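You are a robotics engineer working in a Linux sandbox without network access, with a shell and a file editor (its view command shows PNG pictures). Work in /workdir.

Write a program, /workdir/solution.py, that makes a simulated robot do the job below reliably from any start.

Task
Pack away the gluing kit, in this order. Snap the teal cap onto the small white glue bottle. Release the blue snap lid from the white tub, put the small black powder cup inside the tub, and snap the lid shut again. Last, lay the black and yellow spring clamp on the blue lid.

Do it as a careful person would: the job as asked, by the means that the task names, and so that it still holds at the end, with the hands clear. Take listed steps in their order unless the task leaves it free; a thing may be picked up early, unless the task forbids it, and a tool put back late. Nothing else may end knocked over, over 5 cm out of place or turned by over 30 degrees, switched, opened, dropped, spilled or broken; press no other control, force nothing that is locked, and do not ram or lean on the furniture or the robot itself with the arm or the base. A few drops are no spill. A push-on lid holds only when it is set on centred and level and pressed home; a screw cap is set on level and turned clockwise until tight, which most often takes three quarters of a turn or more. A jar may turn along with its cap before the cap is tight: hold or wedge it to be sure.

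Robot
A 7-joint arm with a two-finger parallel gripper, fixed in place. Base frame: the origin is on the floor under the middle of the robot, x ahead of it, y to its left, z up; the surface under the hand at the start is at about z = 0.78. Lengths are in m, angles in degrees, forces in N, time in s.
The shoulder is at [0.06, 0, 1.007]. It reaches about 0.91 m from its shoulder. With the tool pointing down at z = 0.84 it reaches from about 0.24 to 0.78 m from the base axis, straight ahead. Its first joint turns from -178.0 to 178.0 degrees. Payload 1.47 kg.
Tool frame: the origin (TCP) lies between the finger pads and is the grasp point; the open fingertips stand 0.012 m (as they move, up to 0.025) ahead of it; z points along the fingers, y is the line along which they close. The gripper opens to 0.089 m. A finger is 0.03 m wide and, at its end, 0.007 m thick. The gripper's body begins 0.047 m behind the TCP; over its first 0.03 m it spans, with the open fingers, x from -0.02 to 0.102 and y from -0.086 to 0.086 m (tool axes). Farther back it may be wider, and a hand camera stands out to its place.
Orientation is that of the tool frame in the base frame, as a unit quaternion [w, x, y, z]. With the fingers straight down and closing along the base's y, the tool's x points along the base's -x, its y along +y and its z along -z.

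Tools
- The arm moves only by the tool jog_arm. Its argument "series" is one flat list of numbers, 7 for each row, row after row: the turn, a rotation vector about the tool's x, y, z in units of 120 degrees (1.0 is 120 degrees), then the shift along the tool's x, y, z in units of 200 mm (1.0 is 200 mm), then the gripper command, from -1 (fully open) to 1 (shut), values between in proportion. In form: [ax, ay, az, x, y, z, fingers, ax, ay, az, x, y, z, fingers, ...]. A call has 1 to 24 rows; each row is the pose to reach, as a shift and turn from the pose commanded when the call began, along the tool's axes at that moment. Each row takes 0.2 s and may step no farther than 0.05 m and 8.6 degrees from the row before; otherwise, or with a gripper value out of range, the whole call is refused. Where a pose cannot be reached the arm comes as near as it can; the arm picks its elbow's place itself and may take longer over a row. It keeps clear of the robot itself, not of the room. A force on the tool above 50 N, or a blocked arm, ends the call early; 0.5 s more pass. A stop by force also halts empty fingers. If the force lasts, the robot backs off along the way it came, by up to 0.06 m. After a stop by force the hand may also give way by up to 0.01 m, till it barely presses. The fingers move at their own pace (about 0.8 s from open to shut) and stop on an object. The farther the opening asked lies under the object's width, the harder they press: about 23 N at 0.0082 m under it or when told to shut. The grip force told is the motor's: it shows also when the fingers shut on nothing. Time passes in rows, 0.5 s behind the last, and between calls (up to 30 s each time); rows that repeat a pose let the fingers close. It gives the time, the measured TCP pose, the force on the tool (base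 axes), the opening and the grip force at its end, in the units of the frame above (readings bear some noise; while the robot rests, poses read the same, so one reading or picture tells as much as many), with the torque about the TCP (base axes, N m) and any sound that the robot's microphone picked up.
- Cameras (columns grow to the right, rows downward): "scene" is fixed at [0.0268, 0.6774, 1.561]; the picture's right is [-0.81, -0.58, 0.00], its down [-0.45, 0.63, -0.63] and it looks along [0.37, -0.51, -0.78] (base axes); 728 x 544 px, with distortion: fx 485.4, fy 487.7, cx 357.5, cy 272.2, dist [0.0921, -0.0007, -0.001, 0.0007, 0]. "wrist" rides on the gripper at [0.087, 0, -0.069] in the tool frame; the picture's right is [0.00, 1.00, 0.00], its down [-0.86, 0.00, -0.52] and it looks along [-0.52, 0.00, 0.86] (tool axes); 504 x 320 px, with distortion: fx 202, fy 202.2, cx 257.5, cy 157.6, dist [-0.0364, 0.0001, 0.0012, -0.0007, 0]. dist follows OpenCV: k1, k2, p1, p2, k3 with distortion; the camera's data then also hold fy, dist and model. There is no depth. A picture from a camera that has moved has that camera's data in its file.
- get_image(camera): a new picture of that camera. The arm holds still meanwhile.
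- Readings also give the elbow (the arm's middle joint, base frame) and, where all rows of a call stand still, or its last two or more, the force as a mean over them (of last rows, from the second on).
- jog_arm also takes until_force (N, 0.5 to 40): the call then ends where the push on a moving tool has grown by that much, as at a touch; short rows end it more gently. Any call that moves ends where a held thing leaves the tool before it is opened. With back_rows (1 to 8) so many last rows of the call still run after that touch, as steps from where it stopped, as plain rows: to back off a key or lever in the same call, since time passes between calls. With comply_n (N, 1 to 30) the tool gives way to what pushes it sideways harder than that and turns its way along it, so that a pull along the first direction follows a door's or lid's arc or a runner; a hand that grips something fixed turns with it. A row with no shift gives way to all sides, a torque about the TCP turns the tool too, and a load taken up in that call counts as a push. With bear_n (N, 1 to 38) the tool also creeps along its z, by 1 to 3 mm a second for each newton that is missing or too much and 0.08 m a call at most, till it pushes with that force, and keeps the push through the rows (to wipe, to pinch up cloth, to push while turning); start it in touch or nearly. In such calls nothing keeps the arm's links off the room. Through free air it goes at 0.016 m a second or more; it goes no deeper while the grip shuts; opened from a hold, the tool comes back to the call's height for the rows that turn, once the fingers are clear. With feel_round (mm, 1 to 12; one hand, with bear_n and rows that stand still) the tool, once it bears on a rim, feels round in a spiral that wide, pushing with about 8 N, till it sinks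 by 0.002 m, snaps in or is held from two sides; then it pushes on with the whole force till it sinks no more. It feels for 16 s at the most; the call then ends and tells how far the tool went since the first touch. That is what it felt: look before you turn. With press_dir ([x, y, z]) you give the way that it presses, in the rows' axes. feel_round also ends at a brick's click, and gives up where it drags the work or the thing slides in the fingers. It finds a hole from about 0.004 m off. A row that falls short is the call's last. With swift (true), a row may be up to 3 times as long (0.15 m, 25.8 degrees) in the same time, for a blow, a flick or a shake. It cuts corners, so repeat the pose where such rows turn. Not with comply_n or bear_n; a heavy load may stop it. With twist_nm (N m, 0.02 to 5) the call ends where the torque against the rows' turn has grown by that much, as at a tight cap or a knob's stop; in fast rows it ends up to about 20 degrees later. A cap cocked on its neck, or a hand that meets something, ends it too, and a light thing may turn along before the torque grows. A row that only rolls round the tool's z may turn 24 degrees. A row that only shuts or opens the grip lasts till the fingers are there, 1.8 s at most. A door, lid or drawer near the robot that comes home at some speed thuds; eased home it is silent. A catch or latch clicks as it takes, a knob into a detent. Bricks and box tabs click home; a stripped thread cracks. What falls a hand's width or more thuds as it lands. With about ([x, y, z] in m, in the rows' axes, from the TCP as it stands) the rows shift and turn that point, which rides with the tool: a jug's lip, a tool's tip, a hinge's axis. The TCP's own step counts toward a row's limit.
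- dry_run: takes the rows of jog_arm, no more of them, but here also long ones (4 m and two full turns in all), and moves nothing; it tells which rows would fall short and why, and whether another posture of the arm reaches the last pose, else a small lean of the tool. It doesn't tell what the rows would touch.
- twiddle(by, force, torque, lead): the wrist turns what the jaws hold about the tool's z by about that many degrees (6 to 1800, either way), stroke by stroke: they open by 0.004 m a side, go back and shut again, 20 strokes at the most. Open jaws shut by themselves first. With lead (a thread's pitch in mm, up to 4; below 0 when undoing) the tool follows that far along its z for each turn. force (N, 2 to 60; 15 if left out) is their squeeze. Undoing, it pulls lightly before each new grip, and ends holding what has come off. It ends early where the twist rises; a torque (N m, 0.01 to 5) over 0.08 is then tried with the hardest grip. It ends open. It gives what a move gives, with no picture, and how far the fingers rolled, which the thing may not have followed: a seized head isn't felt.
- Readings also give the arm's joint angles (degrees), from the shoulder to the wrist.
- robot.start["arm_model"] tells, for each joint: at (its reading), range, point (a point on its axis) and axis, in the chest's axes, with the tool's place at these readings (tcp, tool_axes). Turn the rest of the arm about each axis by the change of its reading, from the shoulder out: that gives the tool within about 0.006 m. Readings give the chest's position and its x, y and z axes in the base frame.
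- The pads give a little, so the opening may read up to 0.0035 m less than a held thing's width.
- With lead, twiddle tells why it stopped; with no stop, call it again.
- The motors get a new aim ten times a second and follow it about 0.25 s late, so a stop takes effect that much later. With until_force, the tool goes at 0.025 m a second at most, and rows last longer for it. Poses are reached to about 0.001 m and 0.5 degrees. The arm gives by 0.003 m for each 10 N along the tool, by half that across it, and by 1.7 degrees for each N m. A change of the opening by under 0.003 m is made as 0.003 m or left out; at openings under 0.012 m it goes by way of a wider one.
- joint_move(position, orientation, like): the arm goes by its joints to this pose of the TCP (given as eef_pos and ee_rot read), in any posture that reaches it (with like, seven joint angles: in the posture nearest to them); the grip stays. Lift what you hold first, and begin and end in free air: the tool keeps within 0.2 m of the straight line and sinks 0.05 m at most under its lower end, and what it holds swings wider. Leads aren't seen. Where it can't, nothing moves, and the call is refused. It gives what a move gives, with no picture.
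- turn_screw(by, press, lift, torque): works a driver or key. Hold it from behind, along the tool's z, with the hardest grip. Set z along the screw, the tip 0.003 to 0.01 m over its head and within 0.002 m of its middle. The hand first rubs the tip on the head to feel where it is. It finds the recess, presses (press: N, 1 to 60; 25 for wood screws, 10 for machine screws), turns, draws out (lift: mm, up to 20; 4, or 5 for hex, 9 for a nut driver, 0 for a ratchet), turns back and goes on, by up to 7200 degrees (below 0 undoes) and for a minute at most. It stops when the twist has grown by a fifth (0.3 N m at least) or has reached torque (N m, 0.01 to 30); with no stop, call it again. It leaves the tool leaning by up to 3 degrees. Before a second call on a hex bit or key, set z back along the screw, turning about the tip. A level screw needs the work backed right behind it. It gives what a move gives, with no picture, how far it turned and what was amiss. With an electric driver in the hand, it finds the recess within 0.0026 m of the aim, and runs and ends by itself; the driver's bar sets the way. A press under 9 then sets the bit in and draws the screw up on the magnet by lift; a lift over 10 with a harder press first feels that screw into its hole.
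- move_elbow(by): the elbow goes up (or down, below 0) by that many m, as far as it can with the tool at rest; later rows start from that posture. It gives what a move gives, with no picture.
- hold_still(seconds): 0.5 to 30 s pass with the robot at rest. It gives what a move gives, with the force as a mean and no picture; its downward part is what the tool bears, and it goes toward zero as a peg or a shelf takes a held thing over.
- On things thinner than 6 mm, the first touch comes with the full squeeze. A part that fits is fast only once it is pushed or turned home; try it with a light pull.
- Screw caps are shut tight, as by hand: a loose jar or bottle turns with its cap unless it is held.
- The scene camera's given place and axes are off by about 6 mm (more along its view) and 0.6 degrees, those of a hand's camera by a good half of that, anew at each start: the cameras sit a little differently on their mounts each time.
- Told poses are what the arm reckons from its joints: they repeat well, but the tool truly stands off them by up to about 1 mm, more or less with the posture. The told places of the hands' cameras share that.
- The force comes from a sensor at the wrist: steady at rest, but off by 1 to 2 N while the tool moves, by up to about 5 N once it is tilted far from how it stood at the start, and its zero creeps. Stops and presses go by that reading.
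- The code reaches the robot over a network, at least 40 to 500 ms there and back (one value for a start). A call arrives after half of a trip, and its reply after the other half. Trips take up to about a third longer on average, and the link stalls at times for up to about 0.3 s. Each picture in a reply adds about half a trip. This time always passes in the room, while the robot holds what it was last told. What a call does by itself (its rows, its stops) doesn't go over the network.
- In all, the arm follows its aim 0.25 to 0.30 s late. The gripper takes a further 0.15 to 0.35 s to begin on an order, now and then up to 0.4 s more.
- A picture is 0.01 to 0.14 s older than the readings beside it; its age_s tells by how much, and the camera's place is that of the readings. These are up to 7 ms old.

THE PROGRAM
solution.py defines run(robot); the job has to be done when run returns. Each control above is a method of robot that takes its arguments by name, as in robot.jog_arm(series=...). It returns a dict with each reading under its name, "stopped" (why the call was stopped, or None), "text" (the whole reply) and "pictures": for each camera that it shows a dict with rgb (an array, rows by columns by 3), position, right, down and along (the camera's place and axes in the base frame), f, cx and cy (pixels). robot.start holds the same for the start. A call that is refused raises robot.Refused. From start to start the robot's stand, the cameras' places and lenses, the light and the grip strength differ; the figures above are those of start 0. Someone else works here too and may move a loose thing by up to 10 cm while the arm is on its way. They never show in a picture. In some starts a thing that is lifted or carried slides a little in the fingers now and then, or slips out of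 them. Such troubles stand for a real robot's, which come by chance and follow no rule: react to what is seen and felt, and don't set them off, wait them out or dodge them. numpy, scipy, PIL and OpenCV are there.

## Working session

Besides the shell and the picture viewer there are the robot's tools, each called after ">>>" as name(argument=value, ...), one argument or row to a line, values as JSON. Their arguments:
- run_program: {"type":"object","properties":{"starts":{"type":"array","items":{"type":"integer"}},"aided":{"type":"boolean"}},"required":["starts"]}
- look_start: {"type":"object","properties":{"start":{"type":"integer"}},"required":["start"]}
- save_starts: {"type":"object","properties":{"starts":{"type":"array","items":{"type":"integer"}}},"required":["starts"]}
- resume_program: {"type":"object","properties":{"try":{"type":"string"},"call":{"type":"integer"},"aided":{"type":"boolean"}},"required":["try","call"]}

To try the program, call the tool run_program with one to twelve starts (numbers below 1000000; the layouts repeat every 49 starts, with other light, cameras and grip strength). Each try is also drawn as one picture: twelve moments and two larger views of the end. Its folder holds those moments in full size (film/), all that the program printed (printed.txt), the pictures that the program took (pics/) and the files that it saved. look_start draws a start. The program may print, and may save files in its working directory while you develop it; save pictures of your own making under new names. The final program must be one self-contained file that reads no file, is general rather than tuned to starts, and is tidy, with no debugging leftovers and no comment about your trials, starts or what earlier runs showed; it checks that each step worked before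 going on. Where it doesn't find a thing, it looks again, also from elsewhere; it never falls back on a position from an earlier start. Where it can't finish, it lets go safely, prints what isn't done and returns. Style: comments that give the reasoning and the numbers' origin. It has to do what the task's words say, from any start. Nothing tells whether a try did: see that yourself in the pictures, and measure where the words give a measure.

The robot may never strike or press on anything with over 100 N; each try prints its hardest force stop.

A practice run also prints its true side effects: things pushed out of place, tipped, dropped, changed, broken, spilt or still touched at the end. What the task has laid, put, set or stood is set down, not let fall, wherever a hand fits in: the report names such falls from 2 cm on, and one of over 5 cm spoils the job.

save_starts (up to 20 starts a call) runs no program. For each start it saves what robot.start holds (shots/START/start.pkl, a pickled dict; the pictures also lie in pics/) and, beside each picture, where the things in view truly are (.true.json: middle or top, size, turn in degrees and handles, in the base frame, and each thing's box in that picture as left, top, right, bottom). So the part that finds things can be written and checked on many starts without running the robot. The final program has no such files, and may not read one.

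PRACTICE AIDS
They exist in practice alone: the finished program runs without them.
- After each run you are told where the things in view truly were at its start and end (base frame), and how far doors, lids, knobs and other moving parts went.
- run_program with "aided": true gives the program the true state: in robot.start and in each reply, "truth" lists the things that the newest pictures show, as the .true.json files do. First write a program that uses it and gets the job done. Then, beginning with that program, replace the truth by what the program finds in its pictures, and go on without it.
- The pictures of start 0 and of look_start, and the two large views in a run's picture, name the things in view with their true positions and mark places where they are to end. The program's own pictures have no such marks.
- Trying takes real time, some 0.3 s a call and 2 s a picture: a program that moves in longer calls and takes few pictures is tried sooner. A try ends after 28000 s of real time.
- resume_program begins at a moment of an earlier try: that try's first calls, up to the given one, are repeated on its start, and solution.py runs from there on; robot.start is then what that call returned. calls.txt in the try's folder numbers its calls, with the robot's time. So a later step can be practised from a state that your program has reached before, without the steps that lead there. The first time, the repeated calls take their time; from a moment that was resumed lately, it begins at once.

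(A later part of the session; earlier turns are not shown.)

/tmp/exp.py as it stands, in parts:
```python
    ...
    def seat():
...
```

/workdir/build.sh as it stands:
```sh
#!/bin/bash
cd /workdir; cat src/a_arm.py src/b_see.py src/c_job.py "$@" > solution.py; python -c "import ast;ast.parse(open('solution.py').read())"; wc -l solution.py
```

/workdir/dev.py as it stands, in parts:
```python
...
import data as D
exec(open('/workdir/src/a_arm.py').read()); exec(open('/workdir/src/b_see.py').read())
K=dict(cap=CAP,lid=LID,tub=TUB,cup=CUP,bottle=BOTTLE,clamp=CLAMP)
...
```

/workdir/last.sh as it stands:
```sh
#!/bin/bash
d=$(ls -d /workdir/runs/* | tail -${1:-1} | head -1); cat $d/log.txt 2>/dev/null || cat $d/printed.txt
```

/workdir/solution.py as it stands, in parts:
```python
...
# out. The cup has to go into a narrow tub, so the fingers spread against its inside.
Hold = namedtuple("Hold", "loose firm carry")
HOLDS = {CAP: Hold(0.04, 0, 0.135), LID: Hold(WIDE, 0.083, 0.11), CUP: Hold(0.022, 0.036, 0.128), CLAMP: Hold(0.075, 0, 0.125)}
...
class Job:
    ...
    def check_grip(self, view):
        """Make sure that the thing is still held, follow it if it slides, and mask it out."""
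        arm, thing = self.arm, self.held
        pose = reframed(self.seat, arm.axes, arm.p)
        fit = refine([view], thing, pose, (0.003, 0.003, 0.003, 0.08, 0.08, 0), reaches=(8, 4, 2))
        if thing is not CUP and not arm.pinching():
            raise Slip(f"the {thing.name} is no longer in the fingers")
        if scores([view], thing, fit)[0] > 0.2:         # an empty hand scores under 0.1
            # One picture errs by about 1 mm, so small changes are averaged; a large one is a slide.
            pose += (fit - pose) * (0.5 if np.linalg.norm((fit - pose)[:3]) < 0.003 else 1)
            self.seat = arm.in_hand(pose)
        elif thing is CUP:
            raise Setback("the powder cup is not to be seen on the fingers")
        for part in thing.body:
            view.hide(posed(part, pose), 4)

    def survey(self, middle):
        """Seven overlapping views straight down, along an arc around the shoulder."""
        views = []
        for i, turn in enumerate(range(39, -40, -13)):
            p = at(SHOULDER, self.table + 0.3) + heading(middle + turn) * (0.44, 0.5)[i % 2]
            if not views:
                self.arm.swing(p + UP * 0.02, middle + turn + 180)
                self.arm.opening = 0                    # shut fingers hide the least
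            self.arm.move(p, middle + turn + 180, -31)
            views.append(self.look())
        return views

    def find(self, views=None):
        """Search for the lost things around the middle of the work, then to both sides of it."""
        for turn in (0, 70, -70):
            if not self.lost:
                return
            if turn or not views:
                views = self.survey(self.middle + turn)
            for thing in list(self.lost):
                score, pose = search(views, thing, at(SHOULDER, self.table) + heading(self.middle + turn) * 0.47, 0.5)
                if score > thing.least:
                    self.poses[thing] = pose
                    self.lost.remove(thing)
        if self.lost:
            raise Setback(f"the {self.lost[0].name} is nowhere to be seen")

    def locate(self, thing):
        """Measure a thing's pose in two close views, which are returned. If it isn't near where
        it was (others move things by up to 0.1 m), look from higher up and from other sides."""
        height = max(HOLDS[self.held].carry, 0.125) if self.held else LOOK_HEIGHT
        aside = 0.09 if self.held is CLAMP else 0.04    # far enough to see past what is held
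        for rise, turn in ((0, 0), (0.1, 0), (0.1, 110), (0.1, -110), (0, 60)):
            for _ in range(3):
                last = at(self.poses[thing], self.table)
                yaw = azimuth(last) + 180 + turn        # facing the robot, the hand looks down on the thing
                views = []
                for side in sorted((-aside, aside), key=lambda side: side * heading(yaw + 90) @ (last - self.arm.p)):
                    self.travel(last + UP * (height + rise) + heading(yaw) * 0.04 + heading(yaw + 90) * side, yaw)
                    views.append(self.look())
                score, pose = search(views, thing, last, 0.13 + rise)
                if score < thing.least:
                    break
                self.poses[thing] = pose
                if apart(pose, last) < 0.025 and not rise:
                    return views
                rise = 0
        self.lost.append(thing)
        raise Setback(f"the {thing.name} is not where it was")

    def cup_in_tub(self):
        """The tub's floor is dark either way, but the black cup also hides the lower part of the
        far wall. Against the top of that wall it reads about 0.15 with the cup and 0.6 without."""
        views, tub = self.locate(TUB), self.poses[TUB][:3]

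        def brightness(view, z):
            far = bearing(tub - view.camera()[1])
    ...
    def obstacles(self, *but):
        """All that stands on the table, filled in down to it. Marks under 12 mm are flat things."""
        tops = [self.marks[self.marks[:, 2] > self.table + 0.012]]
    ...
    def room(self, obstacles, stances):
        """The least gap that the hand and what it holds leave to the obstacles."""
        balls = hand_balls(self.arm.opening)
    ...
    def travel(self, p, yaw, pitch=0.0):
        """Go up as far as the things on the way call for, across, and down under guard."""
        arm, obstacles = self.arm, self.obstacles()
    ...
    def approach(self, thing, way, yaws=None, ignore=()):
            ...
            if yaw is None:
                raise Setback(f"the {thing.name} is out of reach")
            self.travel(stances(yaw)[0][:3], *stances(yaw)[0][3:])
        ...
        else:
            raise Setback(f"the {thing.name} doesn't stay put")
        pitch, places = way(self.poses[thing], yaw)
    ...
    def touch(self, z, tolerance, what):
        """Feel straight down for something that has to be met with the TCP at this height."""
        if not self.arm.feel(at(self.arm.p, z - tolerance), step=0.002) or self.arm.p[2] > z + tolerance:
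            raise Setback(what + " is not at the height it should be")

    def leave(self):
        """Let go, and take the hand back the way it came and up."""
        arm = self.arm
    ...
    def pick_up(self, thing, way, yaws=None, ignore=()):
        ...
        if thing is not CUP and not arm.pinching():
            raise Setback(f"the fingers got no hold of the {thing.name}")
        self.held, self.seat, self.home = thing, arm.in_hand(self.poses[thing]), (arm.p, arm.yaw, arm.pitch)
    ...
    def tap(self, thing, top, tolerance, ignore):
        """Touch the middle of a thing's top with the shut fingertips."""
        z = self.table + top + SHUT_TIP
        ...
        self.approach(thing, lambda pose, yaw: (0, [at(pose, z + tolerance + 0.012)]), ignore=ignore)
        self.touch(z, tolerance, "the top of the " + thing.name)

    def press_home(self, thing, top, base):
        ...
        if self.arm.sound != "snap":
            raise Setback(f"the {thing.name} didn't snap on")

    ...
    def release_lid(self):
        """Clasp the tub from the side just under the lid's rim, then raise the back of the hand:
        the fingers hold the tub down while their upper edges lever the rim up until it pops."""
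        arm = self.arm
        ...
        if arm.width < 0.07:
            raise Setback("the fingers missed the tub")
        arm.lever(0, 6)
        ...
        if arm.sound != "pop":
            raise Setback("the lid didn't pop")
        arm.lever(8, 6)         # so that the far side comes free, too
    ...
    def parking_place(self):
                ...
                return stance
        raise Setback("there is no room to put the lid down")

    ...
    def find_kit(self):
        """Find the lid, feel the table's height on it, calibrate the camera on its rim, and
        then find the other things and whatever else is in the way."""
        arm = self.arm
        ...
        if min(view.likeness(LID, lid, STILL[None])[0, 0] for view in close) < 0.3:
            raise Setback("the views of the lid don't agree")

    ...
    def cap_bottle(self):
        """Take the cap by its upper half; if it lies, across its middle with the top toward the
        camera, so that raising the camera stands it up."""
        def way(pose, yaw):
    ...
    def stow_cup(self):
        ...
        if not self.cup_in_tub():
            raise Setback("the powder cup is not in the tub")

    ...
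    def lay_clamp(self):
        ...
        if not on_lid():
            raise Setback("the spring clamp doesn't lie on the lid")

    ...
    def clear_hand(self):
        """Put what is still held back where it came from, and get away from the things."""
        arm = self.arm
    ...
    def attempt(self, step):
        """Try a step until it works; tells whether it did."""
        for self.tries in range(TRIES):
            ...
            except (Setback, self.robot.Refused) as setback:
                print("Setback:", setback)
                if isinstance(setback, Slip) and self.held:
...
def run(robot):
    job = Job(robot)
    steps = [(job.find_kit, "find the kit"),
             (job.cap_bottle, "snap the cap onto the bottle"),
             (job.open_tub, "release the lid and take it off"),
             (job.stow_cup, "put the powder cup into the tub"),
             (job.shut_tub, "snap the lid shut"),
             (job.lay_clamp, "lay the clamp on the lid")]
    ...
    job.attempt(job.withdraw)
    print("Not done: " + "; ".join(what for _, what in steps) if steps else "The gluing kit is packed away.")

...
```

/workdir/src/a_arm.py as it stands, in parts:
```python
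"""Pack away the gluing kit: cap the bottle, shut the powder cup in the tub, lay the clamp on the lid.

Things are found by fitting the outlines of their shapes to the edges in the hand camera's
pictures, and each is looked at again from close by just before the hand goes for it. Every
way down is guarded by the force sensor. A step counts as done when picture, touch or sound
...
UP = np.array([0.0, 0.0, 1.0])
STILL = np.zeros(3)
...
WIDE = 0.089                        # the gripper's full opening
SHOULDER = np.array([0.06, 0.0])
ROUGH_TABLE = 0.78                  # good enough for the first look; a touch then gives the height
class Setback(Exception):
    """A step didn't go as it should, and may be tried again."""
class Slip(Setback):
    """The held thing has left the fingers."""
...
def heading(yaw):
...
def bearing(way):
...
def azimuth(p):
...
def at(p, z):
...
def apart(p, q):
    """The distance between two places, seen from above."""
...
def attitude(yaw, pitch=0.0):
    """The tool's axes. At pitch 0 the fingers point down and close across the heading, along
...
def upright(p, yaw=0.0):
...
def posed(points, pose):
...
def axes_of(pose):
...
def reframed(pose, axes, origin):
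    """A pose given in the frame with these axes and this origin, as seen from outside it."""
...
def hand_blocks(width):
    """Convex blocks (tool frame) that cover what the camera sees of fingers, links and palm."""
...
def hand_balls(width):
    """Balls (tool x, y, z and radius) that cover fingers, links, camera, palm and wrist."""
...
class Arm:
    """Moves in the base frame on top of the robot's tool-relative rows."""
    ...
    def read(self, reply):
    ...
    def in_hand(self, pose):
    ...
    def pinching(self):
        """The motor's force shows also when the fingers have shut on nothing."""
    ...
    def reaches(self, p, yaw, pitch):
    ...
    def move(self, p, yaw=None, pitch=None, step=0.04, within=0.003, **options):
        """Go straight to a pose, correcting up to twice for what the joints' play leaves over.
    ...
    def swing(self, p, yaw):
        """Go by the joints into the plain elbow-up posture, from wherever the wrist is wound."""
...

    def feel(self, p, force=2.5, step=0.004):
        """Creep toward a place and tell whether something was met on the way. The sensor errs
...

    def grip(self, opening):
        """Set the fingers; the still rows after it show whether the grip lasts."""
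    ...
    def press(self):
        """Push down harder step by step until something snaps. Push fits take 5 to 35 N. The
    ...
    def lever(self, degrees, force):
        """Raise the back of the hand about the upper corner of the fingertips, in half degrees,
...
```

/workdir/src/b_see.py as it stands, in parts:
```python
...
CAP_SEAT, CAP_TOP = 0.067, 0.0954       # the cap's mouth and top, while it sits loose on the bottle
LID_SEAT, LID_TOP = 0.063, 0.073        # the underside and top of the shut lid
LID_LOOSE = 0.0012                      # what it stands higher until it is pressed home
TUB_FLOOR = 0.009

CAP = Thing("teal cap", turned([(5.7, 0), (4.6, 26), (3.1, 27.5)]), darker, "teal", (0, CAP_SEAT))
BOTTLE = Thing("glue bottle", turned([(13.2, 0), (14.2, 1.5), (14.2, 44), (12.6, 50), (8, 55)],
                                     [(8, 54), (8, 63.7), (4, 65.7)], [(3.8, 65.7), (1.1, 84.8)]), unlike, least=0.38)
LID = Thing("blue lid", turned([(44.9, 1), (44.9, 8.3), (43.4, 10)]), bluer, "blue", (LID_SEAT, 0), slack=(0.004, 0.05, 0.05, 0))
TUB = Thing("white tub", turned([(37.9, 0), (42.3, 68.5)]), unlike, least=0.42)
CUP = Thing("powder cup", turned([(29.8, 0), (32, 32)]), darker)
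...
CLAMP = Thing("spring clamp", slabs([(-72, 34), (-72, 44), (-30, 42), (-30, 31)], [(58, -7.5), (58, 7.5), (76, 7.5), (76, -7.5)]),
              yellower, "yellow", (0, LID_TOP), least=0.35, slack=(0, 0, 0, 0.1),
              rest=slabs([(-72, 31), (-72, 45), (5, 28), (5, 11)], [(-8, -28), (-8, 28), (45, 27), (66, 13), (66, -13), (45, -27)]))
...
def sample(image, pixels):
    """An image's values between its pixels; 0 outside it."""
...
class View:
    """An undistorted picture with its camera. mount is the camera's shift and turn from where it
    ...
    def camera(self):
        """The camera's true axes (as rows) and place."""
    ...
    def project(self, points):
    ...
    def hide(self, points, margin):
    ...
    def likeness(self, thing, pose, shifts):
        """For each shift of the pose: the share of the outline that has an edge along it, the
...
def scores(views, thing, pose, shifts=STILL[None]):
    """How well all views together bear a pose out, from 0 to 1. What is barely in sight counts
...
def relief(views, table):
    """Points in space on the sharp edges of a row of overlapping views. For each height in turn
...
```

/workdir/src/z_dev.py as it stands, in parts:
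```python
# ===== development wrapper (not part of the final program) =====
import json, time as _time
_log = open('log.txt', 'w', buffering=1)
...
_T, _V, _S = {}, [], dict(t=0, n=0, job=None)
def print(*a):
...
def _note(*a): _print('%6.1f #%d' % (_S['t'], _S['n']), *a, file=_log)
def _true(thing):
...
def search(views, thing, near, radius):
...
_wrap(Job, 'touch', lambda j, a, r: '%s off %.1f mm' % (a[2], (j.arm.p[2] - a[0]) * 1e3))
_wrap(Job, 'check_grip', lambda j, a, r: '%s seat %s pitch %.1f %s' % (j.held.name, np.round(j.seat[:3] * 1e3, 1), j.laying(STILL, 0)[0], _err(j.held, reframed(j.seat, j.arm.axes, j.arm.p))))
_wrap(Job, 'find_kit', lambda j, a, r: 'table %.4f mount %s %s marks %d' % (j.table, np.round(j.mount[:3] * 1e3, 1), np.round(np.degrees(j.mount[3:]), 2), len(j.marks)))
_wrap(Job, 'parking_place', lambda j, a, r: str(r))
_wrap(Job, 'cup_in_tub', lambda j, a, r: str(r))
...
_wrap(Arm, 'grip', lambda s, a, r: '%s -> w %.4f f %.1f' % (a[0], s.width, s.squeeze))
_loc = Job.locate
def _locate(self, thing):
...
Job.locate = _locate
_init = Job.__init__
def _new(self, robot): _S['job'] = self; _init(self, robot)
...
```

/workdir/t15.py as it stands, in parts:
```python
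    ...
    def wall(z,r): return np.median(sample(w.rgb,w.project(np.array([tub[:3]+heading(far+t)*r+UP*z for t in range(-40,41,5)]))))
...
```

```bash
cd /workdir && for i in 3 2 1; do ./last.sh $i | grep -v " grip \|SOUND" | cut -c1-260; echo; done
```

```text
 325.4 #24 back 0.0232 (-23 0 15 t0 w88.8) (-24 0 15 t0 w88.8) (-30 0 16 t0 w86.5) (-31 0 16 t0 w86.5) (-30 0 15 t0 w86.5) (-30 0 16 t0 w86.5) (-31 0 16 t0 w86.5)
 358.7 #44 back 0.029 (-29 0 15 t0 w86.8) (-30 0 16 t0 w86.8) (-29 0 16 t0 w86.8) (-29 0 16 t0 w86.8) (-29 0 16 t0 w86.8) (-29 1 16 t0 w86.8) (-29 0 16 t0 w86.8)
 390.4 #65 back 0.0232 (-24 1 15 t0 w88.8) (-24 0 15 t0 w88.8) (-24 0 15 t0 w88.8) (-24 0 15 t0 w88.8) (-24 0 15 t0 w88.8) (-24 0 15 t0 w88.8) (-24 0 15 t0 w88.8)
 422.1 #86 back 0.029 (-29 0 15 t0 w86.8) (-29 0 15 t1 w86.8) (-28 0 15 t1 w86.8) (-29 0 15 t1 w86.8) (-29 0 16 t1 w86.8) (-28 0 15 t1 w86.8) (-29 0 15 t1 w86.8)
 454.3 #107 back 0.0232 (-25 0 15 t0 w88.4) (-30 0 16 t0 w86.5) (-30 0 16 t0 w86.5) (-31 0 16 t0 w86.5) (-30 0 16 t0 w86.5) (-31 0 16 t0 w86.5) (-30 0 16 t0 w86.5)
 487.1 #129 back 0.029 (-28 0 15 t0 w86.8) (-29 0 16 t1 w86.8) (-29 0 15 t0 w86.8) (-29 0 15 t0 w86.8) (-29 1 16 t0 w86.8) (-29 0 15 t0 w86.8) (-29 1 16 t0 w86.8)
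 518.3 #149 back 0.0232 (-24 0 15 t0 w88.4) (-24 0 16 t0 w88.4) (-24 0 16 t0 w88.4) (-24 0 15 t0 w88.4) (-24 0 16 t0 w88.4) (-24 0 16 t0 w88.4) (-24 1 15 t0 w88.4)
 548.6 #169 back 0.029 (-29 0 15 t0 w86.5) (-29 0 14 t0 w86.5) (-30 1 15 t0 w86.5) (-30 0 15 t0 w86.5) (-30 0 14 t0 w86.5) (-30 0 15 t0 w86.5) (-30 0 15 t0 w86.5)

 365.6 #24 back 0.0232 (-24 0 15 t0 w88.8) (-30 0 18 t4 w86.4) (-30 1 18 t4 w86.4) (-30 0 18 t4 w86.4) (-29 1 18 t4 w86.4) (-30 0 18 t4 w86.4) (-30 0 18 t4 w86.4)
 380.5 #34 back 0.029 (-29 0 15 t0 w86.8) SLIP at 0.056
 414.7 #55 back 0.0232 (-26 0 15 t0 w88.0) (-26 0 16 t0 w88.0) (-26 0 15 t0 w88.0) (-26 0 16 t0 w88.0) (-26 0 15 t0 w88.0) (-26 0 15 t0 w88.0) (-26 0 16 t0 w88.0)
 448.1 #76 back 0.029 (-30 0 14 t0 w86.4) (-30 0 15 t0 w86.4) (-30 0 15 t0 w86.4) (-30 0 14 t0 w86.4) (-30 1 15 t0 w86.4) (-30 0 15 t0 w86.4) (-30 0 14 t0 w86.4)
 481.2 #96 back 0.0232 (-23 0 15 t0 w88.8) (-23 0 15 t0 w88.8) (-23 0 16 t0 w88.8) (-23 0 15 t0 w88.8) (-24 0 16 t0 w88.8) (-23 0 16 t0 w88.8) (-23 0 16 t0 w88.8)
 502.2 #109 back 0.029 (-29 0 15 t0 w86.8) (-29 0 16 t0 w86.8) (-29 0 16 t0 w86.8) (-29 0 15 t0 w86.8) SLIP at 0.125
 535.4 #129 back 0.0232 (-24 0 15 t0 w88.4) (-25 0 15 t0 w88.4) (-25 0 15 t0 w88.4) (-25 0 15 t0 w88.4) (-25 1 16 t0 w88.4) (-25 0 15 t0 w88.4) (-24 0 16 t0 w88.4)
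 569.6 #150 back 0.029 (-30 0 15 t0 w86.4) (-29 0 16 t1 w86.4) (-29 0 16 t0 w86.4) (-30 0 16 t0 w86.4) (-29 0 16 t0 w86.4) (-30 0 16 t0 w86.4) (-29 0 16 t0 w86.4)

 346.6 #25 back 0.0232 (-24 0 15 t0 w88.7) (-24 0 16 t0 w88.7) (-24 0 16 t0 w88.7) (-24 0 15 t0 w88.7) (-28 0 16 t0 w86.7) (-28 0 16 t0 w86.7) (-28 0 16 t0 w86.7)
 383.5 #46 back 0.029 (-29 0 15 t0 w87.2) (-29 -1 16 t0 w87.2) (-28 -1 15 t0 w87.2) (-28 -1 15 t0 w87.2) (-28 0 15 t0 w87.2) (-28 0 15 t0 w87.2) (-29 0 15 t0 w87.2)
 418.3 #67 back 0.0232 (-25 0 15 t0 w88.5) (-25 0 15 t0 w88.5) (-25 -1 16 t0 w88.5) (-25 0 16 t0 w88.5) (-25 0 15 t0 w88.5) (-25 0 16 t0 w88.5) (-25 -1 15 t0 w88.5)
 451.7 #87 back 0.029 (-30 0 15 t0 w86.5) (-30 0 16 t0 w86.5) (-30 0 16 t0 w86.5) (-30 0 15 t0 w86.5) (-30 0 15 t0 w86.5) (-29 0 16 t0 w86.5) (-30 0 15 t0 w86.5)
 484.9 #107 back 0.0232 (-24 0 16 t0 w88.7) (-24 0 16 t0 w88.7) (-24 0 15 t0 w88.7) (-24 0 16 t0 w88.7) (-24 0 16 t0 w88.7) (-24 0 16 t0 w88.7) (-24 -1 16 t0 w88.7)
 519.8 #128 back 0.029 (-30 0 15 t0 w86.5) (-30 0 15 t0 w86.5) (-30 0 15 t0 w86.5) (-29 0 15 t0 w86.5) (-30 0 15 t0 w86.5) (-30 0 15 t0 w86.5) (-30 0 15 t0 w86.5)
 553.2 #148 back 0.0232 (-25 0 16 t0 w88.5) (-25 -1 16 t0 w88.5) (-24 -1 16 t0 w88.5) (-24 0 16 t0 w88.5) (-25 0 15 t0 w88.5) (-29 0 17 t0 w86.7) (-29 -1 16 t0 w86.7)
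 586.6 #168 back 0.029 (-29 -1 16 t0 w86.5) (-30 0 16 t0 w86.5) (-29 0 17 t1 w86.5) (-30 0 16 t0 w86.5) (-30 -1 16 t0 w86.5) (-30 0 16 t0 w86.5) (-30 0 16 t0 w86.5)
```

```bash
cd /workdir && python - <<'EOF'
s=open('src/a_arm.py').read()
a=s.index('    def feel(self'); b=s.index('    def grip(self')
s=s[:a]+'''    def feel(self, p, yaw=None, pitch=None, force=2.5, step=0.004):
        """Creep toward a pose and tell whether something was met on the way. The sensor errs
        by up to 2 N in motion, so a stop counts only once a firmer try gets no farther. What
        gives way softly shows in the force that is left at rest."""
        way, unloaded, stopped_at = p - self.p, self.force, None
        while self.move(p, yaw, pitch, step, within=0.001, until_force=force):
            if stopped_at is not None and np.linalg.norm(self.p - stopped_at) < 0.003:
                return True
            stopped_at, force = self.p, force + 0.5
        return (unloaded - self.force) @ way > 1.5 * np.linalg.norm(way)

    def slide(self, p, *attitude, **care):
        """Go to a pose along a way that ought to be free."""
        if self.feel(p, *attitude, **care) and np.linalg.norm(self.p - p) > 0.004:
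            raise Setback("the hand met something on its way")

'''+s[b:]
s=s.replace("def slide(self, p, *attitude, **care):","def slide(self, p, yaw=None, pitch=None, **care):").replace("self.feel(p, *attitude, **care)","self.feel(p, yaw, pitch, **care)")
open('src/a_arm.py','w').write(s)
EOF
cat > src/c_job.py <<'EOF'


# ----------------------------------------------------------------------------------- the job

# How a thing is held: the opening that the fingers come and go with, the opening that holds it,
# and the TCP's height above the table while it is carried, which just clears where it goes to.
# The lid is 1 mm wider than the hand opens, so it is held by a chord, and gently, lest it shoot
# out. The cup has to go into a narrow tub, so the fingers spread against its inside.
Hold = namedtuple("Hold", "loose firm carry")
HOLDS = {CAP: Hold(0.04, 0, 0.135), LID: Hold(WIDE, 0.083, 0.11), CUP: Hold(0.022, 0.036, 0.128), CLAMP: Hold(0.075, 0, 0.125)}

SHUT_TIP = 0.0242       # how far the shut fingertips stand below the TCP
LOOK_HEIGHT = 0.16      # the TCP above the table for a close look
ROOMY = 0.02            # more room than this around the hand is of no further use
TRIES = 10


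class Job:
    """A stance is the hand's (place, yaw, pitch)."""

    def __init__(self, robot):
        self.robot, self.arm = robot, Arm(robot)
        self.mount = np.zeros(6)
        self.table = ROUGH_TABLE
        self.middle = azimuth(self.arm.p)       # of the work, seen from the shoulder
        self.poses = {}                         # where each thing was last seen or put
        self.views = {}                         # the close views in which it was last measured
        self.lost = []                          # things that have to be searched for anew
        self.marks = np.zeros((0, 3))           # points on the edges of all other things
        self.held = None
        self.seat = None                        # the held thing's pose in the tool frame
        self.home = None                        # the stance in which it was picked up
        self.way_out = None                     # while the hand is at a thing: (opening, place) to leave with
        self.tries = 0

    def raised(self, thing):
        """Whether a thing rests on another rather than on the table."""
        return self.poses[thing][2] > self.table + 0.03

    # Looking

    def look(self):
        arm = self.arm
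        view = View(self.robot.get_image(camera="wrist")["pictures"]["wrist"], self.mount)
        for block in hand_blocks(arm.width):    # until it is calibrated, the camera may be 12 pixels off
            view.hide(arm.p + block @ arm.axes.T, 2 if self.mount.any() else 12)
        if self.held:
            self.check_grip(view)
        return view

    def check_grip(self, view):
        """Make sure that the thing is still held, follow it if it slides, and mask it out."""
        arm, thing = self.arm, self.held
        if thing is not CUP and not arm.pinching():
            raise Slip(f"the {thing.name} is no longer in the fingers")
        pose = reframed(self.seat, arm.axes, arm.p)
        fit = refine([view], thing, pose, (0.004, 0.004, 0.002, 0.06, 0.06, 0), reaches=(12, 6, 3, 2))
        seen = scores([view], thing, fit)[0] > 0.2                      # an empty hand scores under 0.1
        if thing is CUP and not seen:
            raise Setback("the powder cup is not to be seen on the fingers")
        if seen and np.linalg.norm((fit - pose)[:3]) > 0.0025:          # one picture errs by about 1 mm
            pose, self.seat = fit, arm.in_hand(fit)
        for part in thing.body:
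            view.hide(posed(part, pose), 4)

    def survey(self, middle):
        """Seven overlapping views straight down, along an arc around the shoulder."""
        views = []
        for i, turn in enumerate(range(39, -40, -13)):
            p = at(SHOULDER, self.table + 0.3) + heading(middle + turn) * (0.44, 0.5)[i % 2]
            if not views:
                self.arm.swing(p + UP * 0.02, middle + turn + 180)
                self.arm.opening = 0                    # shut fingers hide the least
            self.arm.move(p, middle + turn + 180, -31)
            views.append(self.look())
        return views

    def spot(self, views, thing, near, radius):
        """Search some views for a thing and note its pose; tells whether it is there."""
        score, pose = search(views, thing, at(near, self.table), radius)
        if score < thing.least:
            return False
        if thing is LID and TUB in self.poses and pose[2] < self.table + 0.03 and apart(pose, self.poses[TUB]) < 0.06:
            return False        # in bluish light the open tub can pass for a lid that lies where it stands
        self.poses[thing] = pose
        return True

    def find(self, views=None):
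        """Search for the lost things around the middle of the work, then to both sides of it."""
        for turn in (0, 70, -70):
            if self.lost:
                views = views if views and not turn else self.survey(self.middle + turn)
                near = at(SHOULDER, 0) + heading(self.middle + turn) * 0.47
                self.lost = [thing for thing in self.lost if not self.spot(views, thing, near, 0.5)]
        if self.lost:
            raise Setback(f"the {self.lost[0].name} is nowhere to be seen")

    def locate(self, thing):
        """Measure a thing's pose in two close views. If it isn't near where it was (others move
        things by up to 0.1 m), look from higher up and from other sides."""
        height, ahead, aside = (0.135, 0, 0.08) if self.held else (LOOK_HEIGHT, 0.04, 0.04)     # to see past what is held
        for rise, turn in ((0, 0), (0.1, 0), (0.1, 110), (0.1, -110), (0, 60)):
            for _ in range(3):
                last = at(self.poses[thing], self.table)
                yaw = azimuth(last) + 180 + turn
                views = self.views[thing] = []
                for side in sorted((-aside, aside), key=lambda side: side * heading(yaw + 90) @ (last - self.arm.p)):
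                    self.travel(last + UP * (height + rise) + heading(yaw) * ahead + heading(yaw + 90) * side, yaw, 0)
                    views.append(self.look())
                if not self.spot(views, thing, last, 0.13 + rise):
                    break
                if apart(self.poses[thing], last) < 0.025 and not rise:
                    return
                rise = 0
        self.lost.append(thing)
        raise Setback(f"the {thing.name} is not where it was")

    def cup_in_tub(self):
        """The tub's floor is dark either way, but the black cup also hides the lower part of the
        far wall. Against the top of that wall it reads about 0.15 with the cup and 0.7 without."""
        def brightness(view, z):
            tub = self.poses[TUB][:3]
            far = bearing(tub - view.camera()[1])
            arc = np.array([tub + heading(far + turn) * 0.038 + UP * z for turn in range(-40, 41, 5)])
            return np.median(sample(view.rgb, view.project(arc)))

        self.locate(TUB)
        return np.mean([brightness(view, 0.026) / brightness(view, 0.06) for view in self.views[TUB]]) < 0.38

    def clamp_on_lid(self):
        self.locate(CLAMP)
        return self.raised(CLAMP) and apart(self.poses[CLAMP], self.poses[LID]) < 0.015

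    # Getting about

    def standing_marks(self):
        return self.marks[self.marks[:, 2] > self.table + 0.012]        # lower ones are flat things and shadows

    def obstacles(self, *but):
        """All that stands on the table, filled in down to it."""
        tops = [posed(thing.cloud, pose) for thing, pose in self.poses.items() if thing not in (self.held, *but)]
        tops = np.vstack([self.standing_marks(), *tops])
        return cKDTree(np.vstack([tops - UP * drop for drop in np.arange(0, 0.15, 0.015)]))

    def room(self, obstacles, stances):
        """The least gap that the hand and what it holds leave to the obstacles."""
        balls = hand_balls(self.arm.opening)
        if self.held:
            balls = np.vstack([balls, np.pad(posed(self.held.cloud, self.seat), ((0, 0), (0, 1)))])
        centres = np.array([p + balls[:, :3] @ attitude(yaw, pitch).T for p, yaw, pitch in stances])
        return min(ROOMY, (obstacles.query(centres, distance_upper_bound=0.1)[0] - balls[:, 3]).min())

    def travel(self, p, yaw, pitch):
        """Go up as far as the things on the way call for, across, and down under guard."""
        arm, obstacles = self.arm, self.obstacles()
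        course, z = arm.course(p, yaw, pitch, 0.015), max(arm.p[2], p[2])
        while z < self.table + 0.3 and self.room(obstacles, [(at(row, z), *row[3:]) for row in course]) < 0.012:
            z += 0.01
        step = 0.025 if self.held else 0.04
        if z > arm.p[2] + 0.005:
            arm.move(at(arm.p, z), step=step)
        arm.move(at(p, z), yaw, pitch, step)
        if z > p[2] + 0.002:
            arm.slide(p, yaw, pitch, force=6, step=0.01)

    def any_yaw(self, pose):
        """Facing the robot if there is room, else turned from there in sixteenths of a turn.
        Each new try comes in between: a rim that sits badly in the pads does better beside."""
        between = (0, 11, 5, 17)[self.tries % 4]
        return [azimuth(pose) + 180 + between + 22.5 * turn for turn in sorted(range(-6, 6), key=abs)]

    def approach(self, thing, way, yaws=None, ignore=()):
        """Bring the hand to its work on a thing. way(pose, yaw) gives the stances to go through;
        from the first of them the thing is looked at once more. yaws(pose) gives the yaws that
        will do, the best first; the roomiest in reach is taken. What a held thing is brought to
        has been measured before it was picked up."""
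        arm = self.arm
        for again in range(3):
            if again or not self.held:
                self.locate(thing)
            pose, obstacles = self.poses[thing], self.obstacles(thing, *ignore)
            choices = sorted((yaws or self.any_yaw)(pose), key=lambda yaw: -self.room(obstacles, way(pose, yaw)))
            yaw = next((yaw for yaw in choices if arm.reaches(*way(pose, yaw)[-1])), None)
            if yaw is None:
                raise Setback(f"the {thing.name} is out of reach")
            self.travel(*way(pose, yaw)[0])
            view = self.look()
            pose = refine([*self.views[thing], view], thing, pose, thing.slack, reaches=(3, 2))
            edged, _, seen = view.likeness(thing, pose, STILL[None])[:, 0]
            if edged > 0.25 * seen:         # colour is left out, since glare may take it from this side
                break
        else:
            raise Setback(f"the {thing.name} doesn't stay put")
        self.poses[thing] = pose
        hover, *stances = way(pose, yaw)
        arm.move(*hover, within=0.001)
        self.way_out = arm.opening, hover[0]
        for stance in stances:
            arm.slide(*stance)

    def touch(self, z, tolerance, what):
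        """Feel straight down for something that has to be met with the TCP at this height."""
        if not self.arm.feel(at(self.arm.p, z - tolerance), step=0.002) or self.arm.p[2] > z + tolerance:
            raise Setback(what + " is not at the height it should be")

    def leave(self):
        """Let go, and take the hand back the way it came and up."""
        arm = self.arm
        opening, place = self.way_out
        if self.held:
            self.poses[self.held] = reframed(self.seat, arm.axes, arm.p)
            opening = HOLDS[self.held].loose
            place = arm.p - heading(arm.yaw) * (0.014 if self.held is LID else 0)   # off the chord
        self.held = None
        if opening != arm.opening:
            arm.grip(opening)
        if apart(place, arm.p) > 0.004:
            arm.move(at(place, arm.p[2]), step=0.007)
        arm.move(at(arm.p, max(arm.p[2], self.table + LOOK_HEIGHT)), step=0.02)
        self.way_out = None

    # Handling

    def grasp(self, thing, way, yaws=None, ignore=()):
        arm = self.arm
        arm.opening = HOLDS[thing].loose
        self.approach(thing, way, yaws, ignore)
        arm.grip(HOLDS[thing].firm)
        if thing is not CUP and not arm.pinching():
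            raise Setback(f"the fingers got no hold of the {thing.name}")

    def lift(self, thing):
        arm = self.arm
        self.held, self.seat, self.home = thing, arm.in_hand(self.poses[thing]), (arm.p, arm.yaw, arm.pitch)
        self.way_out = None
        arm.move(at(arm.p, self.table + HOLDS[thing].carry), step=0.015)
        self.look()

    def laying(self, place, level, yaw, lean=0):
        """The stance that holds the held thing over a place, its underside at a level above the
        table, upright or leaning toward the camera."""
        axis = axes_of(self.seat)[:, 2]
        pitch = np.degrees(np.arctan2(-axis[0], -axis[2])) + lean
        return at(place, self.table + level) - attitude(yaw, pitch) @ self.seat[:3], yaw, pitch

    def set_down(self, level, tolerance):
        """Lower the held thing, and let go only if it comes to rest at that level."""
        self.touch(self.laying(self.arm.p, level, self.arm.yaw)[0][2], tolerance, "the " + self.held.name)
        self.leave()

    def set_on(self, base, level, hover, tolerance, ignore=()):
        def way(pose, yaw):
            return [self.laying(pose, level + rise, yaw) for rise in (hover, tolerance + 0.004)]

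        self.approach(base, way, ignore=ignore)
        self.set_down(level, tolerance)

    def tap(self, thing, top, tolerance, ignore):
        """Touch the middle of a thing's top with the shut fingertips."""
        z = self.table + top + SHUT_TIP
        self.arm.opening = 0
        self.approach(thing, lambda pose, yaw: [(at(pose, z + tolerance + 0.012), yaw, 0)], ignore=ignore)
        self.touch(z, tolerance, "the top of the " + thing.name)

    def press_home(self, thing, top, base):
        self.tap(thing, top, 0.003, [base])
        self.arm.press()
        self.leave()
        if self.arm.sound != "snap":
            raise Setback(f"the {thing.name} didn't snap on")

    def release_lid(self):
        """Clasp the tub from the side just under the lid's rim, then raise the back of the hand:
        the fingers hold the tub down while their upper edges lever the rim up until it pops."""
        arm = self.arm

        def way(pose, yaw):
            corner = at(pose, self.table + 0.0555) - heading(yaw) * 0.004     # of the fingertips
            p = corner - attitude(yaw, -78) @ [0.015, 0, 0.0145]
            return [(p + heading(yaw) * back, yaw, -78) for back in (0.075, 0)]

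        def yaws(pose):     # across the line from the shoulder, where the arm can lay the hand this flat
            first = -1 if self.tries % 2 else 1
            return [azimuth(pose) + 180 + side * turn for side in (first, -first) for turn in (70, 80, 60, 90, 100, 110)]

        arm.opening = WIDE
        self.approach(LID, way, yaws, ignore=[TUB])
        arm.grip(0)
        if arm.width < 0.07:                # the tub is 80 mm wide there
            raise Setback("the fingers missed the tub")
        arm.lever(0, 6)
        for stroke in range(9):
            if arm.sound != "pop":
                arm.lever(2, max(6, 2 + 2 * stroke))
        if arm.sound != "pop":
            raise Setback("the lid didn't pop")
        arm.lever(8, 6)                     # so that the far side comes free, too
        self.leave()

    def pick_up_lid(self):
        """Come down beside the lid's middle, where it is narrower than the open hand, and push
        on until it is wedged in the jaws. At best its middle is then 23 mm from the TCP, and it
        can slide by 9 mm and still be held; where it only goes in to 26 mm, it tends to pop out."""
        def way(pose, yaw):
            z = max(pose[2] + 0.012, self.table + 0.0145)
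            return [(at(pose, z + rise) - heading(yaw) * back, yaw, 0) for rise, back in ((0.04, 0.04), (0, 0.04), (0, 0.023))]

        self.grasp(LID, way, ignore=[TUB, CUP] if self.raised(LID) else [])
        self.poses[LID] = refine([self.look()], LID, self.poses[LID], (0.004, 0.004, 0, 0, 0, 0), reaches=(8, 4, 2))
        if apart(self.poses[LID], self.arm.p) > 0.025 + 0.0004 * self.tries:
            raise Setback("the lid doesn't sit deep enough in the jaws")
        self.lift(LID)

    def parking_stance(self):
        """For the nearest free patch of table. A table is convex, so a place between the things
        that stand on it is sure to be on it."""
        others = np.vstack([posed(thing.cloud, pose) for thing, pose in self.poses.items() if thing is not LID])
        hull = cv2.convexHull(np.float32(np.vstack([others, self.standing_marks()])[:, :2]))
        taken, obstacles = cKDTree(np.vstack([others, self.marks])[:, :2]), self.obstacles()
        choices = []
        for radius in (0.125, 0.15, 0.18, 0.21):
            for turn in range(0, 360, 15):
                place = self.poses[TUB][:2] + heading(turn)[:2] * radius
                gap = min(taken.query(place)[0] - LID_RADIUS, cv2.pointPolygonTest(hull, tuple(place), True))
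                for yaw in self.any_yaw(place)[:5]:
                    stance = self.laying(place, 0.015, yaw)
                    choices.append((min(gap, self.room(obstacles, [stance])), stance))
        for gap, stance in sorted(choices, key=lambda choice: -choice[0]):
            if gap > 0 and self.arm.reaches(*stance):
                return stance
        raise Setback("there is no room to put the lid down")

    # The steps. Each can be begun anew from wherever a setback has left things.

    def find_kit(self):
        """Find the lid, feel the table's height on it, calibrate the camera on its rim, and
        then find the other things and whatever else is in the way."""
        arm = self.arm
        self.mount[:], self.table, self.poses = 0, ROUGH_TABLE, {}
        scene = View(self.robot.get_image(camera="scene")["pictures"]["scene"], np.zeros(6))
        if not self.tries and self.spot([scene], LID, at(SHOULDER, 0) + heading(self.middle) * 0.4, 0.6):
            self.middle = azimuth(self.poses[LID])
        views = self.survey(self.middle)
        self.lost = [LID]
        self.find(views)
        if abs(azimuth(self.poses[LID]) - self.middle) > 20:
            self.middle = azimuth(self.poses[LID])
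            views = self.survey(self.middle)
        self.marks = relief(views, self.table)

        self.tap(LID, LID_TOP, 0.02, [])
        self.table = arm.p[2] - SHUT_TIP - LID_TOP
        self.leave()
        lid, close = upright(at(self.poses[LID], self.table + LID_SEAT)), []
        for turn, height, side in ((60, 0.13, 0.03), (140, 0.18, 0.03), (220, 0.13, -0.03), (300, 0.18, -0.03)):
            yaw = azimuth(lid) + turn
            self.travel(at(lid, self.table + height) + heading(yaw) * 0.045 + heading(yaw + 90) * side, yaw, 0)
            close.append(self.look())
        # The mount is off by some 4 mm and 0.35 degrees. The far views join in once it is roughly known.
        slack = (0.01, 0.01, 0, 0, 0, 0), (0.004, 0.004, 0.004, 0.006, 0.006, 0.006)
        lid = refine(close, LID, lid, *slack, reaches=(16, 8, 4))
        lid = refine(close + views, LID, lid, *slack)
        if min(view.likeness(LID, lid, STILL[None])[0, 0] for view in close) < 0.3:
            raise Setback("the views of the lid don't agree")

        self.poses = {LID: lid, TUB: upright(at(lid, self.table))}
        self.lost = [CAP, BOTTLE, CUP, CLAMP]
        self.find(views)
        marks = relief(views, self.table)
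        kit = cKDTree(np.vstack([posed(thing.cloud, pose)[:, :2] for thing, pose in self.poses.items()]))
        self.marks = marks[kit.query(marks[:, :2])[0] > 0.015]

    def cap_bottle(self):
        """Take the cap by its upper half; if it lies, across its middle with the top toward the
        camera, so that raising the camera stands it up."""
        def way(pose, yaw):
            p = at(posed([0, 0, 0.018], pose), pose[2] + (0.038 if axes_of(pose)[2, 2] > 0.5 else 0.02))
            return [(p + UP * rise, yaw, 0) for rise in (0.037, 0)]

        def yaws(pose):
            axis = axes_of(pose)[:, 2]
            return self.any_yaw(pose) if axis[2] > 0.5 else [bearing(-axis)]

        if self.arm.sound != "snap":
            self.locate(BOTTLE)
            self.grasp(CAP, way, yaws, ignore=[BOTTLE] if self.raised(CAP) else [])
            self.lift(CAP)
            self.set_on(BOTTLE, CAP_SEAT, hover=0.027, tolerance=0.004)
            self.press_home(CAP, CAP_TOP, BOTTLE)

    def open_tub(self):
        if self.arm.sound != "pop":
            self.release_lid()
        self.pick_up_lid()
        if self.raised(LID):
            self.poses[TUB] = upright(at(self.poses[LID], self.table))
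        self.travel(*self.parking_stance())
        self.way_out = self.arm.opening, self.arm.p
        self.set_down(0, 0.007)

    def stow_cup(self):
        def way(pose, yaw):     # the fingertips go 11 mm into the cup and stay above the powder
            return [(at(pose, self.table + z), yaw, 0) for z in (0.09, 0.0445)]

        if self.cup_in_tub() and self.tries:
            return
        self.grasp(CUP, way)
        self.lift(CUP)
        self.set_on(TUB, TUB_FLOOR, hover=0.072, tolerance=0.004)
        if not self.cup_in_tub():
            raise Setback("the powder cup is not in the tub")

    def shut_tub(self):
        """The lid has only 1 mm of play over the rim. So its near edge is dipped 3 mm behind the
        rim and pushed forward, which draws the light tub into line; then the far edge comes down."""
        def way(pose, yaw):
            return [self.laying(pose[:3] + heading(yaw) * ahead, level, yaw, lean) for ahead, level, lean in
                    ((-0.004, 0.085, 8), (-0.004, 0.0725, 8), (0.003, 0.0725, 8), (0.003, 0.0665, 0))]

        if self.arm.sound != "snap":
            self.pick_up_lid()
            self.approach(TUB, way, ignore=[CUP])
            self.set_down(LID_SEAT + LID_LOOSE, 0.003)
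            self.press_home(LID, LID_TOP + LID_LOOSE, TUB)

    def lay_clamp(self):
        """Take the clamp across its arms, 20 mm ahead of its middle, where they are parallel."""
        def way(pose, yaw):
            return [(posed([0.02, 0, z], pose), yaw, 0) for z in (0.075, 0.026)]

        def yaws(pose):
            along = bearing(axes_of(pose)[:, 0])
            return sorted((along, along + 180), key=lambda yaw: heading(yaw) @ heading(azimuth(pose)))

        if self.tries and self.clamp_on_lid():
            return
        self.grasp(CLAMP, way, yaws, ignore=[LID, TUB, CUP] if self.raised(CLAMP) else [])
        self.lift(CLAMP)
        self.set_on(LID, LID_TOP, hover=0.02, tolerance=0.01, ignore=[TUB, CUP])
        if not self.clamp_on_lid():
            raise Setback("the spring clamp doesn't lie on the lid")

    def withdraw(self):
        self.arm.opening = WIDE
        self.arm.move(at(self.arm.p, max(self.arm.p[2], self.table + 0.25)), pitch=0)

    # Setbacks

    def clear_hand(self):
        """Put what is still held back where it came from, and get away from the things."""
        arm = self.arm
        if self.held:
            p, yaw, pitch = self.home
            arm.move(at(arm.p, max(arm.p[2], self.table + HOLDS[self.held].carry)), step=0.015)
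            self.travel(p + UP * 0.025, yaw, pitch)
            arm.feel(p - UP * 0.008)
            self.way_out = arm.opening, p
        if self.way_out:
            self.leave()

    def attempt(self, step):
        """Try a step until it works; tells whether it did."""
        for self.tries in range(TRIES):
            try:
                self.clear_hand()
                if step not in (self.find_kit, self.withdraw):
                    self.find()
                step()
                return True
            except (Setback, self.robot.Refused) as setback:
                print("Setback:", setback)
                if isinstance(setback, Slip) and self.held:
                    self.poses[self.held] = upright(at(reframed(self.seat, self.arm.axes, self.arm.p), self.table))
                    self.held, self.way_out = None, (self.arm.opening, self.arm.p)
        return False


def run(robot):
    job = Job(robot)
    steps = [(job.find_kit, "find the kit"),
             (job.cap_bottle, "snap the cap onto the bottle"),
             (job.open_tub, "release the lid and take it off"),
             (job.stow_cup, "put the powder cup into the tub"),
             (job.shut_tub, "snap the lid shut"),
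             (job.lay_clamp, "lay the clamp on the lid")]
    while steps and job.attempt(steps[0][0]):
        steps.pop(0)
    job.attempt(job.withdraw)
    print("Not done: " + "; ".join(what for _, what in steps) if steps else "The gluing kit is packed away.")
EOF
python - <<'EOF'
s=open('/workdir/src/b_see.py').read()
s=s.replace("TUB_FLOOR = 0.009\n","TUB_FLOOR = 0.009                       # the top of the powder in the tub\nLID_RADIUS = 0.045\n")
open('/workdir/src/b_see.py','w').write(s)
s=open('/workdir/src/z_dev.py').read()
s=s.replace("j.laying(STILL, 0)[0]","j.laying(STILL, 0, 0)[2]").replace("'parking_place'","'parking_stance'")
a=s.index("_loc = Job.locate"); b=s.index("_init = Job.__init__")
s=s[:a]+'''_refine = refine
def refine(views, thing, pose, slack, *a, **k):
    p = _refine(views, thing, pose, slack, *a, **k)
    if thing is LID and tuple(slack) == (0.004, 0.004, 0, 0, 0, 0):
        j = _S['job']; t = _true(LID)
        _note('  depth %.1f' % (apart(p, j.arm.p) * 1e3), '' if t is None else 'true %.1f rel %.1f' % (apart(t, j.arm.p) * 1e3, (j.arm.yaw - _T['tub lid']['yaw'] + 11.25) % 22.5 - 11.25))
    return p
_like = View.likeness
def _likeness(self, thing, pose, shifts):
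    r = _like(self, thing, pose, shifts)
    if _sys._getframe(1).f_code.co_name == 'approach': _note('  confirm', thing.name, 'edged %.2f seen %.2f' % (r[0, 0] / max(r[2, 0], 1e-6), r[2, 0]))
    return r
View.likeness = _likeness
'''+s[b:]
s=s.replace("import json, time as _time","import json, time as _time, sys as _sys")
open('/workdir/src/z_dev.py','w').write(s)
EOF
./build.sh src/z_dev.py
```

```text
1103 solution.py
```

>>> run_program(
  starts=[6,11,13,15],
  aided=true,
)

```text
start 6: the program ran to its end; ended at 407 s after 258 calls; force stops 0; side effects: none; picture: runs/039_start6/film.png
truly, at the start (base frame, m): instant glue bottle middle [0.679, 0.029, 0.823], turned -45.0 degrees; soda tub middle [0.438, 0.156, 0.815], turned -45.0 degrees; small powder cup middle [0.544, 0.262, 0.796], turned -45.0 degrees; spring clamp middle [0.285, 0.425, 0.792], turned -45.0 degrees; tub lid middle [0.438, 0.156, 0.848], turned -45.0 degrees; pipe lamp body middle [0.494, 0.437, 0.836], turned -69.0 degrees; marked pipe middle [0.276, 0.601, 0.848], turned -45.0 degrees; pipe cradle middle [0.276, 0.601, 0.798], turned -45.0 degrees; bracket box middle [0.399, 0.654, 0.8], turned -37.0 degrees
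truly, at the end (base frame, m): instant glue bottle middle [0.68, 0.027, 0.823], turned -45.0 degrees; soda tub middle [0.436, 0.156, 0.815], turned -45.0 degrees; spring clamp middle [0.443, 0.136, 0.865], turned -158.0 degrees; tub lid middle [0.436, 0.156, 0.848], turned -66.0 degrees; glue cap middle [0.68, 0.027, 0.86], turned -38.0 degrees; pipe lamp body middle [0.494, 0.437, 0.836], turned -69.0 degrees
truly, parts that move: test lamp switch turns from -12 (shut) to 12 (open) degrees: -12 at the start, -12 to -12 on the way, -12 at the end
The gluing kit is packed away.

start 11: the program ran to its end; ended at 623 s after 310 calls; force stops 0; side effects: pressed on bench with the arm or base; picture: runs/039_start11/film.png
truly, at the start (base frame, m): instant glue bottle middle [0.679, 0.029, 0.823], turned -45.0 degrees; soda tub middle [0.438, 0.156, 0.815], turned -45.0 degrees; small powder cup middle [0.544, 0.262, 0.796], turned -45.0 degrees; spring clamp middle [0.285, 0.425, 0.792], turned -45.0 degrees; tub lid middle [0.438, 0.156, 0.848], turned -45.0 degrees; pipe lamp body middle [0.494, 0.437, 0.836], turned -69.0 degrees; marked pipe middle [0.276, 0.601, 0.848], turned -45.0 degrees; pipe cradle middle [0.276, 0.601, 0.798], turned -45.0 degrees; bracket box middle [0.399, 0.654, 0.8], turned -37.0 degrees
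truly, at the end (base frame, m): instant glue bottle middle [0.679, 0.029, 0.823], turned -45.0 degrees; soda tub middle [0.441, 0.158, 0.815], turned -44.0 degrees; small powder cup middle [0.544, 0.262, 0.796], turned -45.0 degrees; spring clamp middle [0.285, 0.425, 0.792], turned -45.0 degrees; tub lid middle [0.441, 0.158, 0.848], turned -44.0 degrees; glue cap middle [0.545, -0.113, 0.786], turned -79.0 degrees; teaspoon middle [0.774, 0.117, 0.787], turned 37.0 degrees
Setback: the held thing slipped out of the fingers
Setback: the hand met something on its way
Setback: the hand met something on its way
Setback: the held thing slipped out of the fingers
Setback: the arm was stopped: stopped in row 14: the arm was blocked; the commanded pose is now the measured one
Setback: the arm was stopped: stopped in row 14: the arm was blocked; the commanded pose is now the measured one
Setback: the arm was stopped: stopped in row 14: the arm was blocked; the commanded pose is now the measured one
Setback: the hand met something on its way
Setback: the hand met something on its way
Setback: the hand met something on its way
Not done: snap the cap onto the bottle; release the lid and take it off; put the powder cup into the tub; snap the lid shut; lay the clamp on the lid

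start 13: the program ran to its end; ended at 846 s after 511 calls; force stops 0; side effects: none; picture: runs/039_start13/film.png
truly, at the start (base frame, m): instant glue bottle middle [0.643, 0.135, 0.823], turned -45.0 degrees; soda tub middle [0.403, 0.262, 0.815], turned -45.0 degrees; small powder cup middle [0.509, 0.368, 0.796], turned -45.0 degrees; spring clamp middle [0.25, 0.531, 0.792], turned -45.0 degrees; tub lid middle [0.403, 0.262, 0.848], turned -45.0 degrees; glue cap middle [0.573, 0.064, 0.794], turned -45.0 degrees
truly, at the end (base frame, m): instant glue bottle middle [0.646, 0.135, 0.823], turned -45.0 degrees; soda tub middle [0.389, 0.267, 0.815], turned -44.0 degrees; small powder cup middle [0.391, 0.266, 0.805], turned -23.0 degrees; spring clamp middle [0.25, 0.531, 0.792], turned -45.0 degrees; tub lid middle [0.471, 0.23, 0.785], turned -12.0 degrees; glue cap middle [0.646, 0.135, 0.86], turned -38.0 degrees; teaspoon middle [0.739, 0.223, 0.787], turned 37.0 degrees; pipe lamp body middle [0.458, 0.543, 0.836], turned -69.0 degrees
Setback: the lid doesn't sit deep enough in the jaws
Setback: the held thing slipped out of the fingers
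Setback: the fingers got no hold of the blue lid
Setback: the blue lid is not at the height it should be
Setback: the blue lid is not at the height it should be
Setback: the blue lid is not at the height it should be
Setback: the blue lid is not at the height it should be
Setback: the blue lid is not at the height it should be
Setback: the blue lid is not at the height it should be
Setback: the blue lid is not at the height it should be
Setback: the fingers got no hold of the blue lid
Not done: snap the lid shut; lay the clamp on the lid

start 15: the program ran to its end; ended at 527 s after 292 calls; force stops 0; side effects: none; picture: runs/039_start15/film.png
truly, at the start (base frame, m): instant glue bottle middle [0.714, 0.135, 0.823], turned -45.0 degrees; soda tub middle [0.474, 0.262, 0.815], turned -45.0 degrees; small powder cup middle [0.58, 0.368, 0.796], turned -45.0 degrees; spring clamp middle [0.32, 0.531, 0.792], turned -45.0 degrees; tub lid middle [0.474, 0.262, 0.848], turned -45.0 degrees; glue cap middle [0.643, 0.064, 0.794], turned -45.0 degrees
truly, at the end (base frame, m): instant glue bottle middle [0.715, 0.134, 0.823], turned -45.0 degrees; soda tub middle [0.469, 0.261, 0.815], turned -46.0 degrees; spring clamp middle [0.484, 0.249, 0.865], turned -148.0 degrees; tub lid middle [0.469, 0.261, 0.848], turned -2.0 degrees; glue cap middle [0.715, 0.134, 0.86], turned -40.0 degrees; pipe lamp body middle [0.529, 0.543, 0.836], turned -69.0 degrees; teaspoon middle [0.81, 0.223, 0.787], turned 37.0 degrees
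Setback: the lid doesn't sit deep enough in the jaws
Setback: the lid doesn't sit deep enough in the jaws
The gluing kit is packed away.
```

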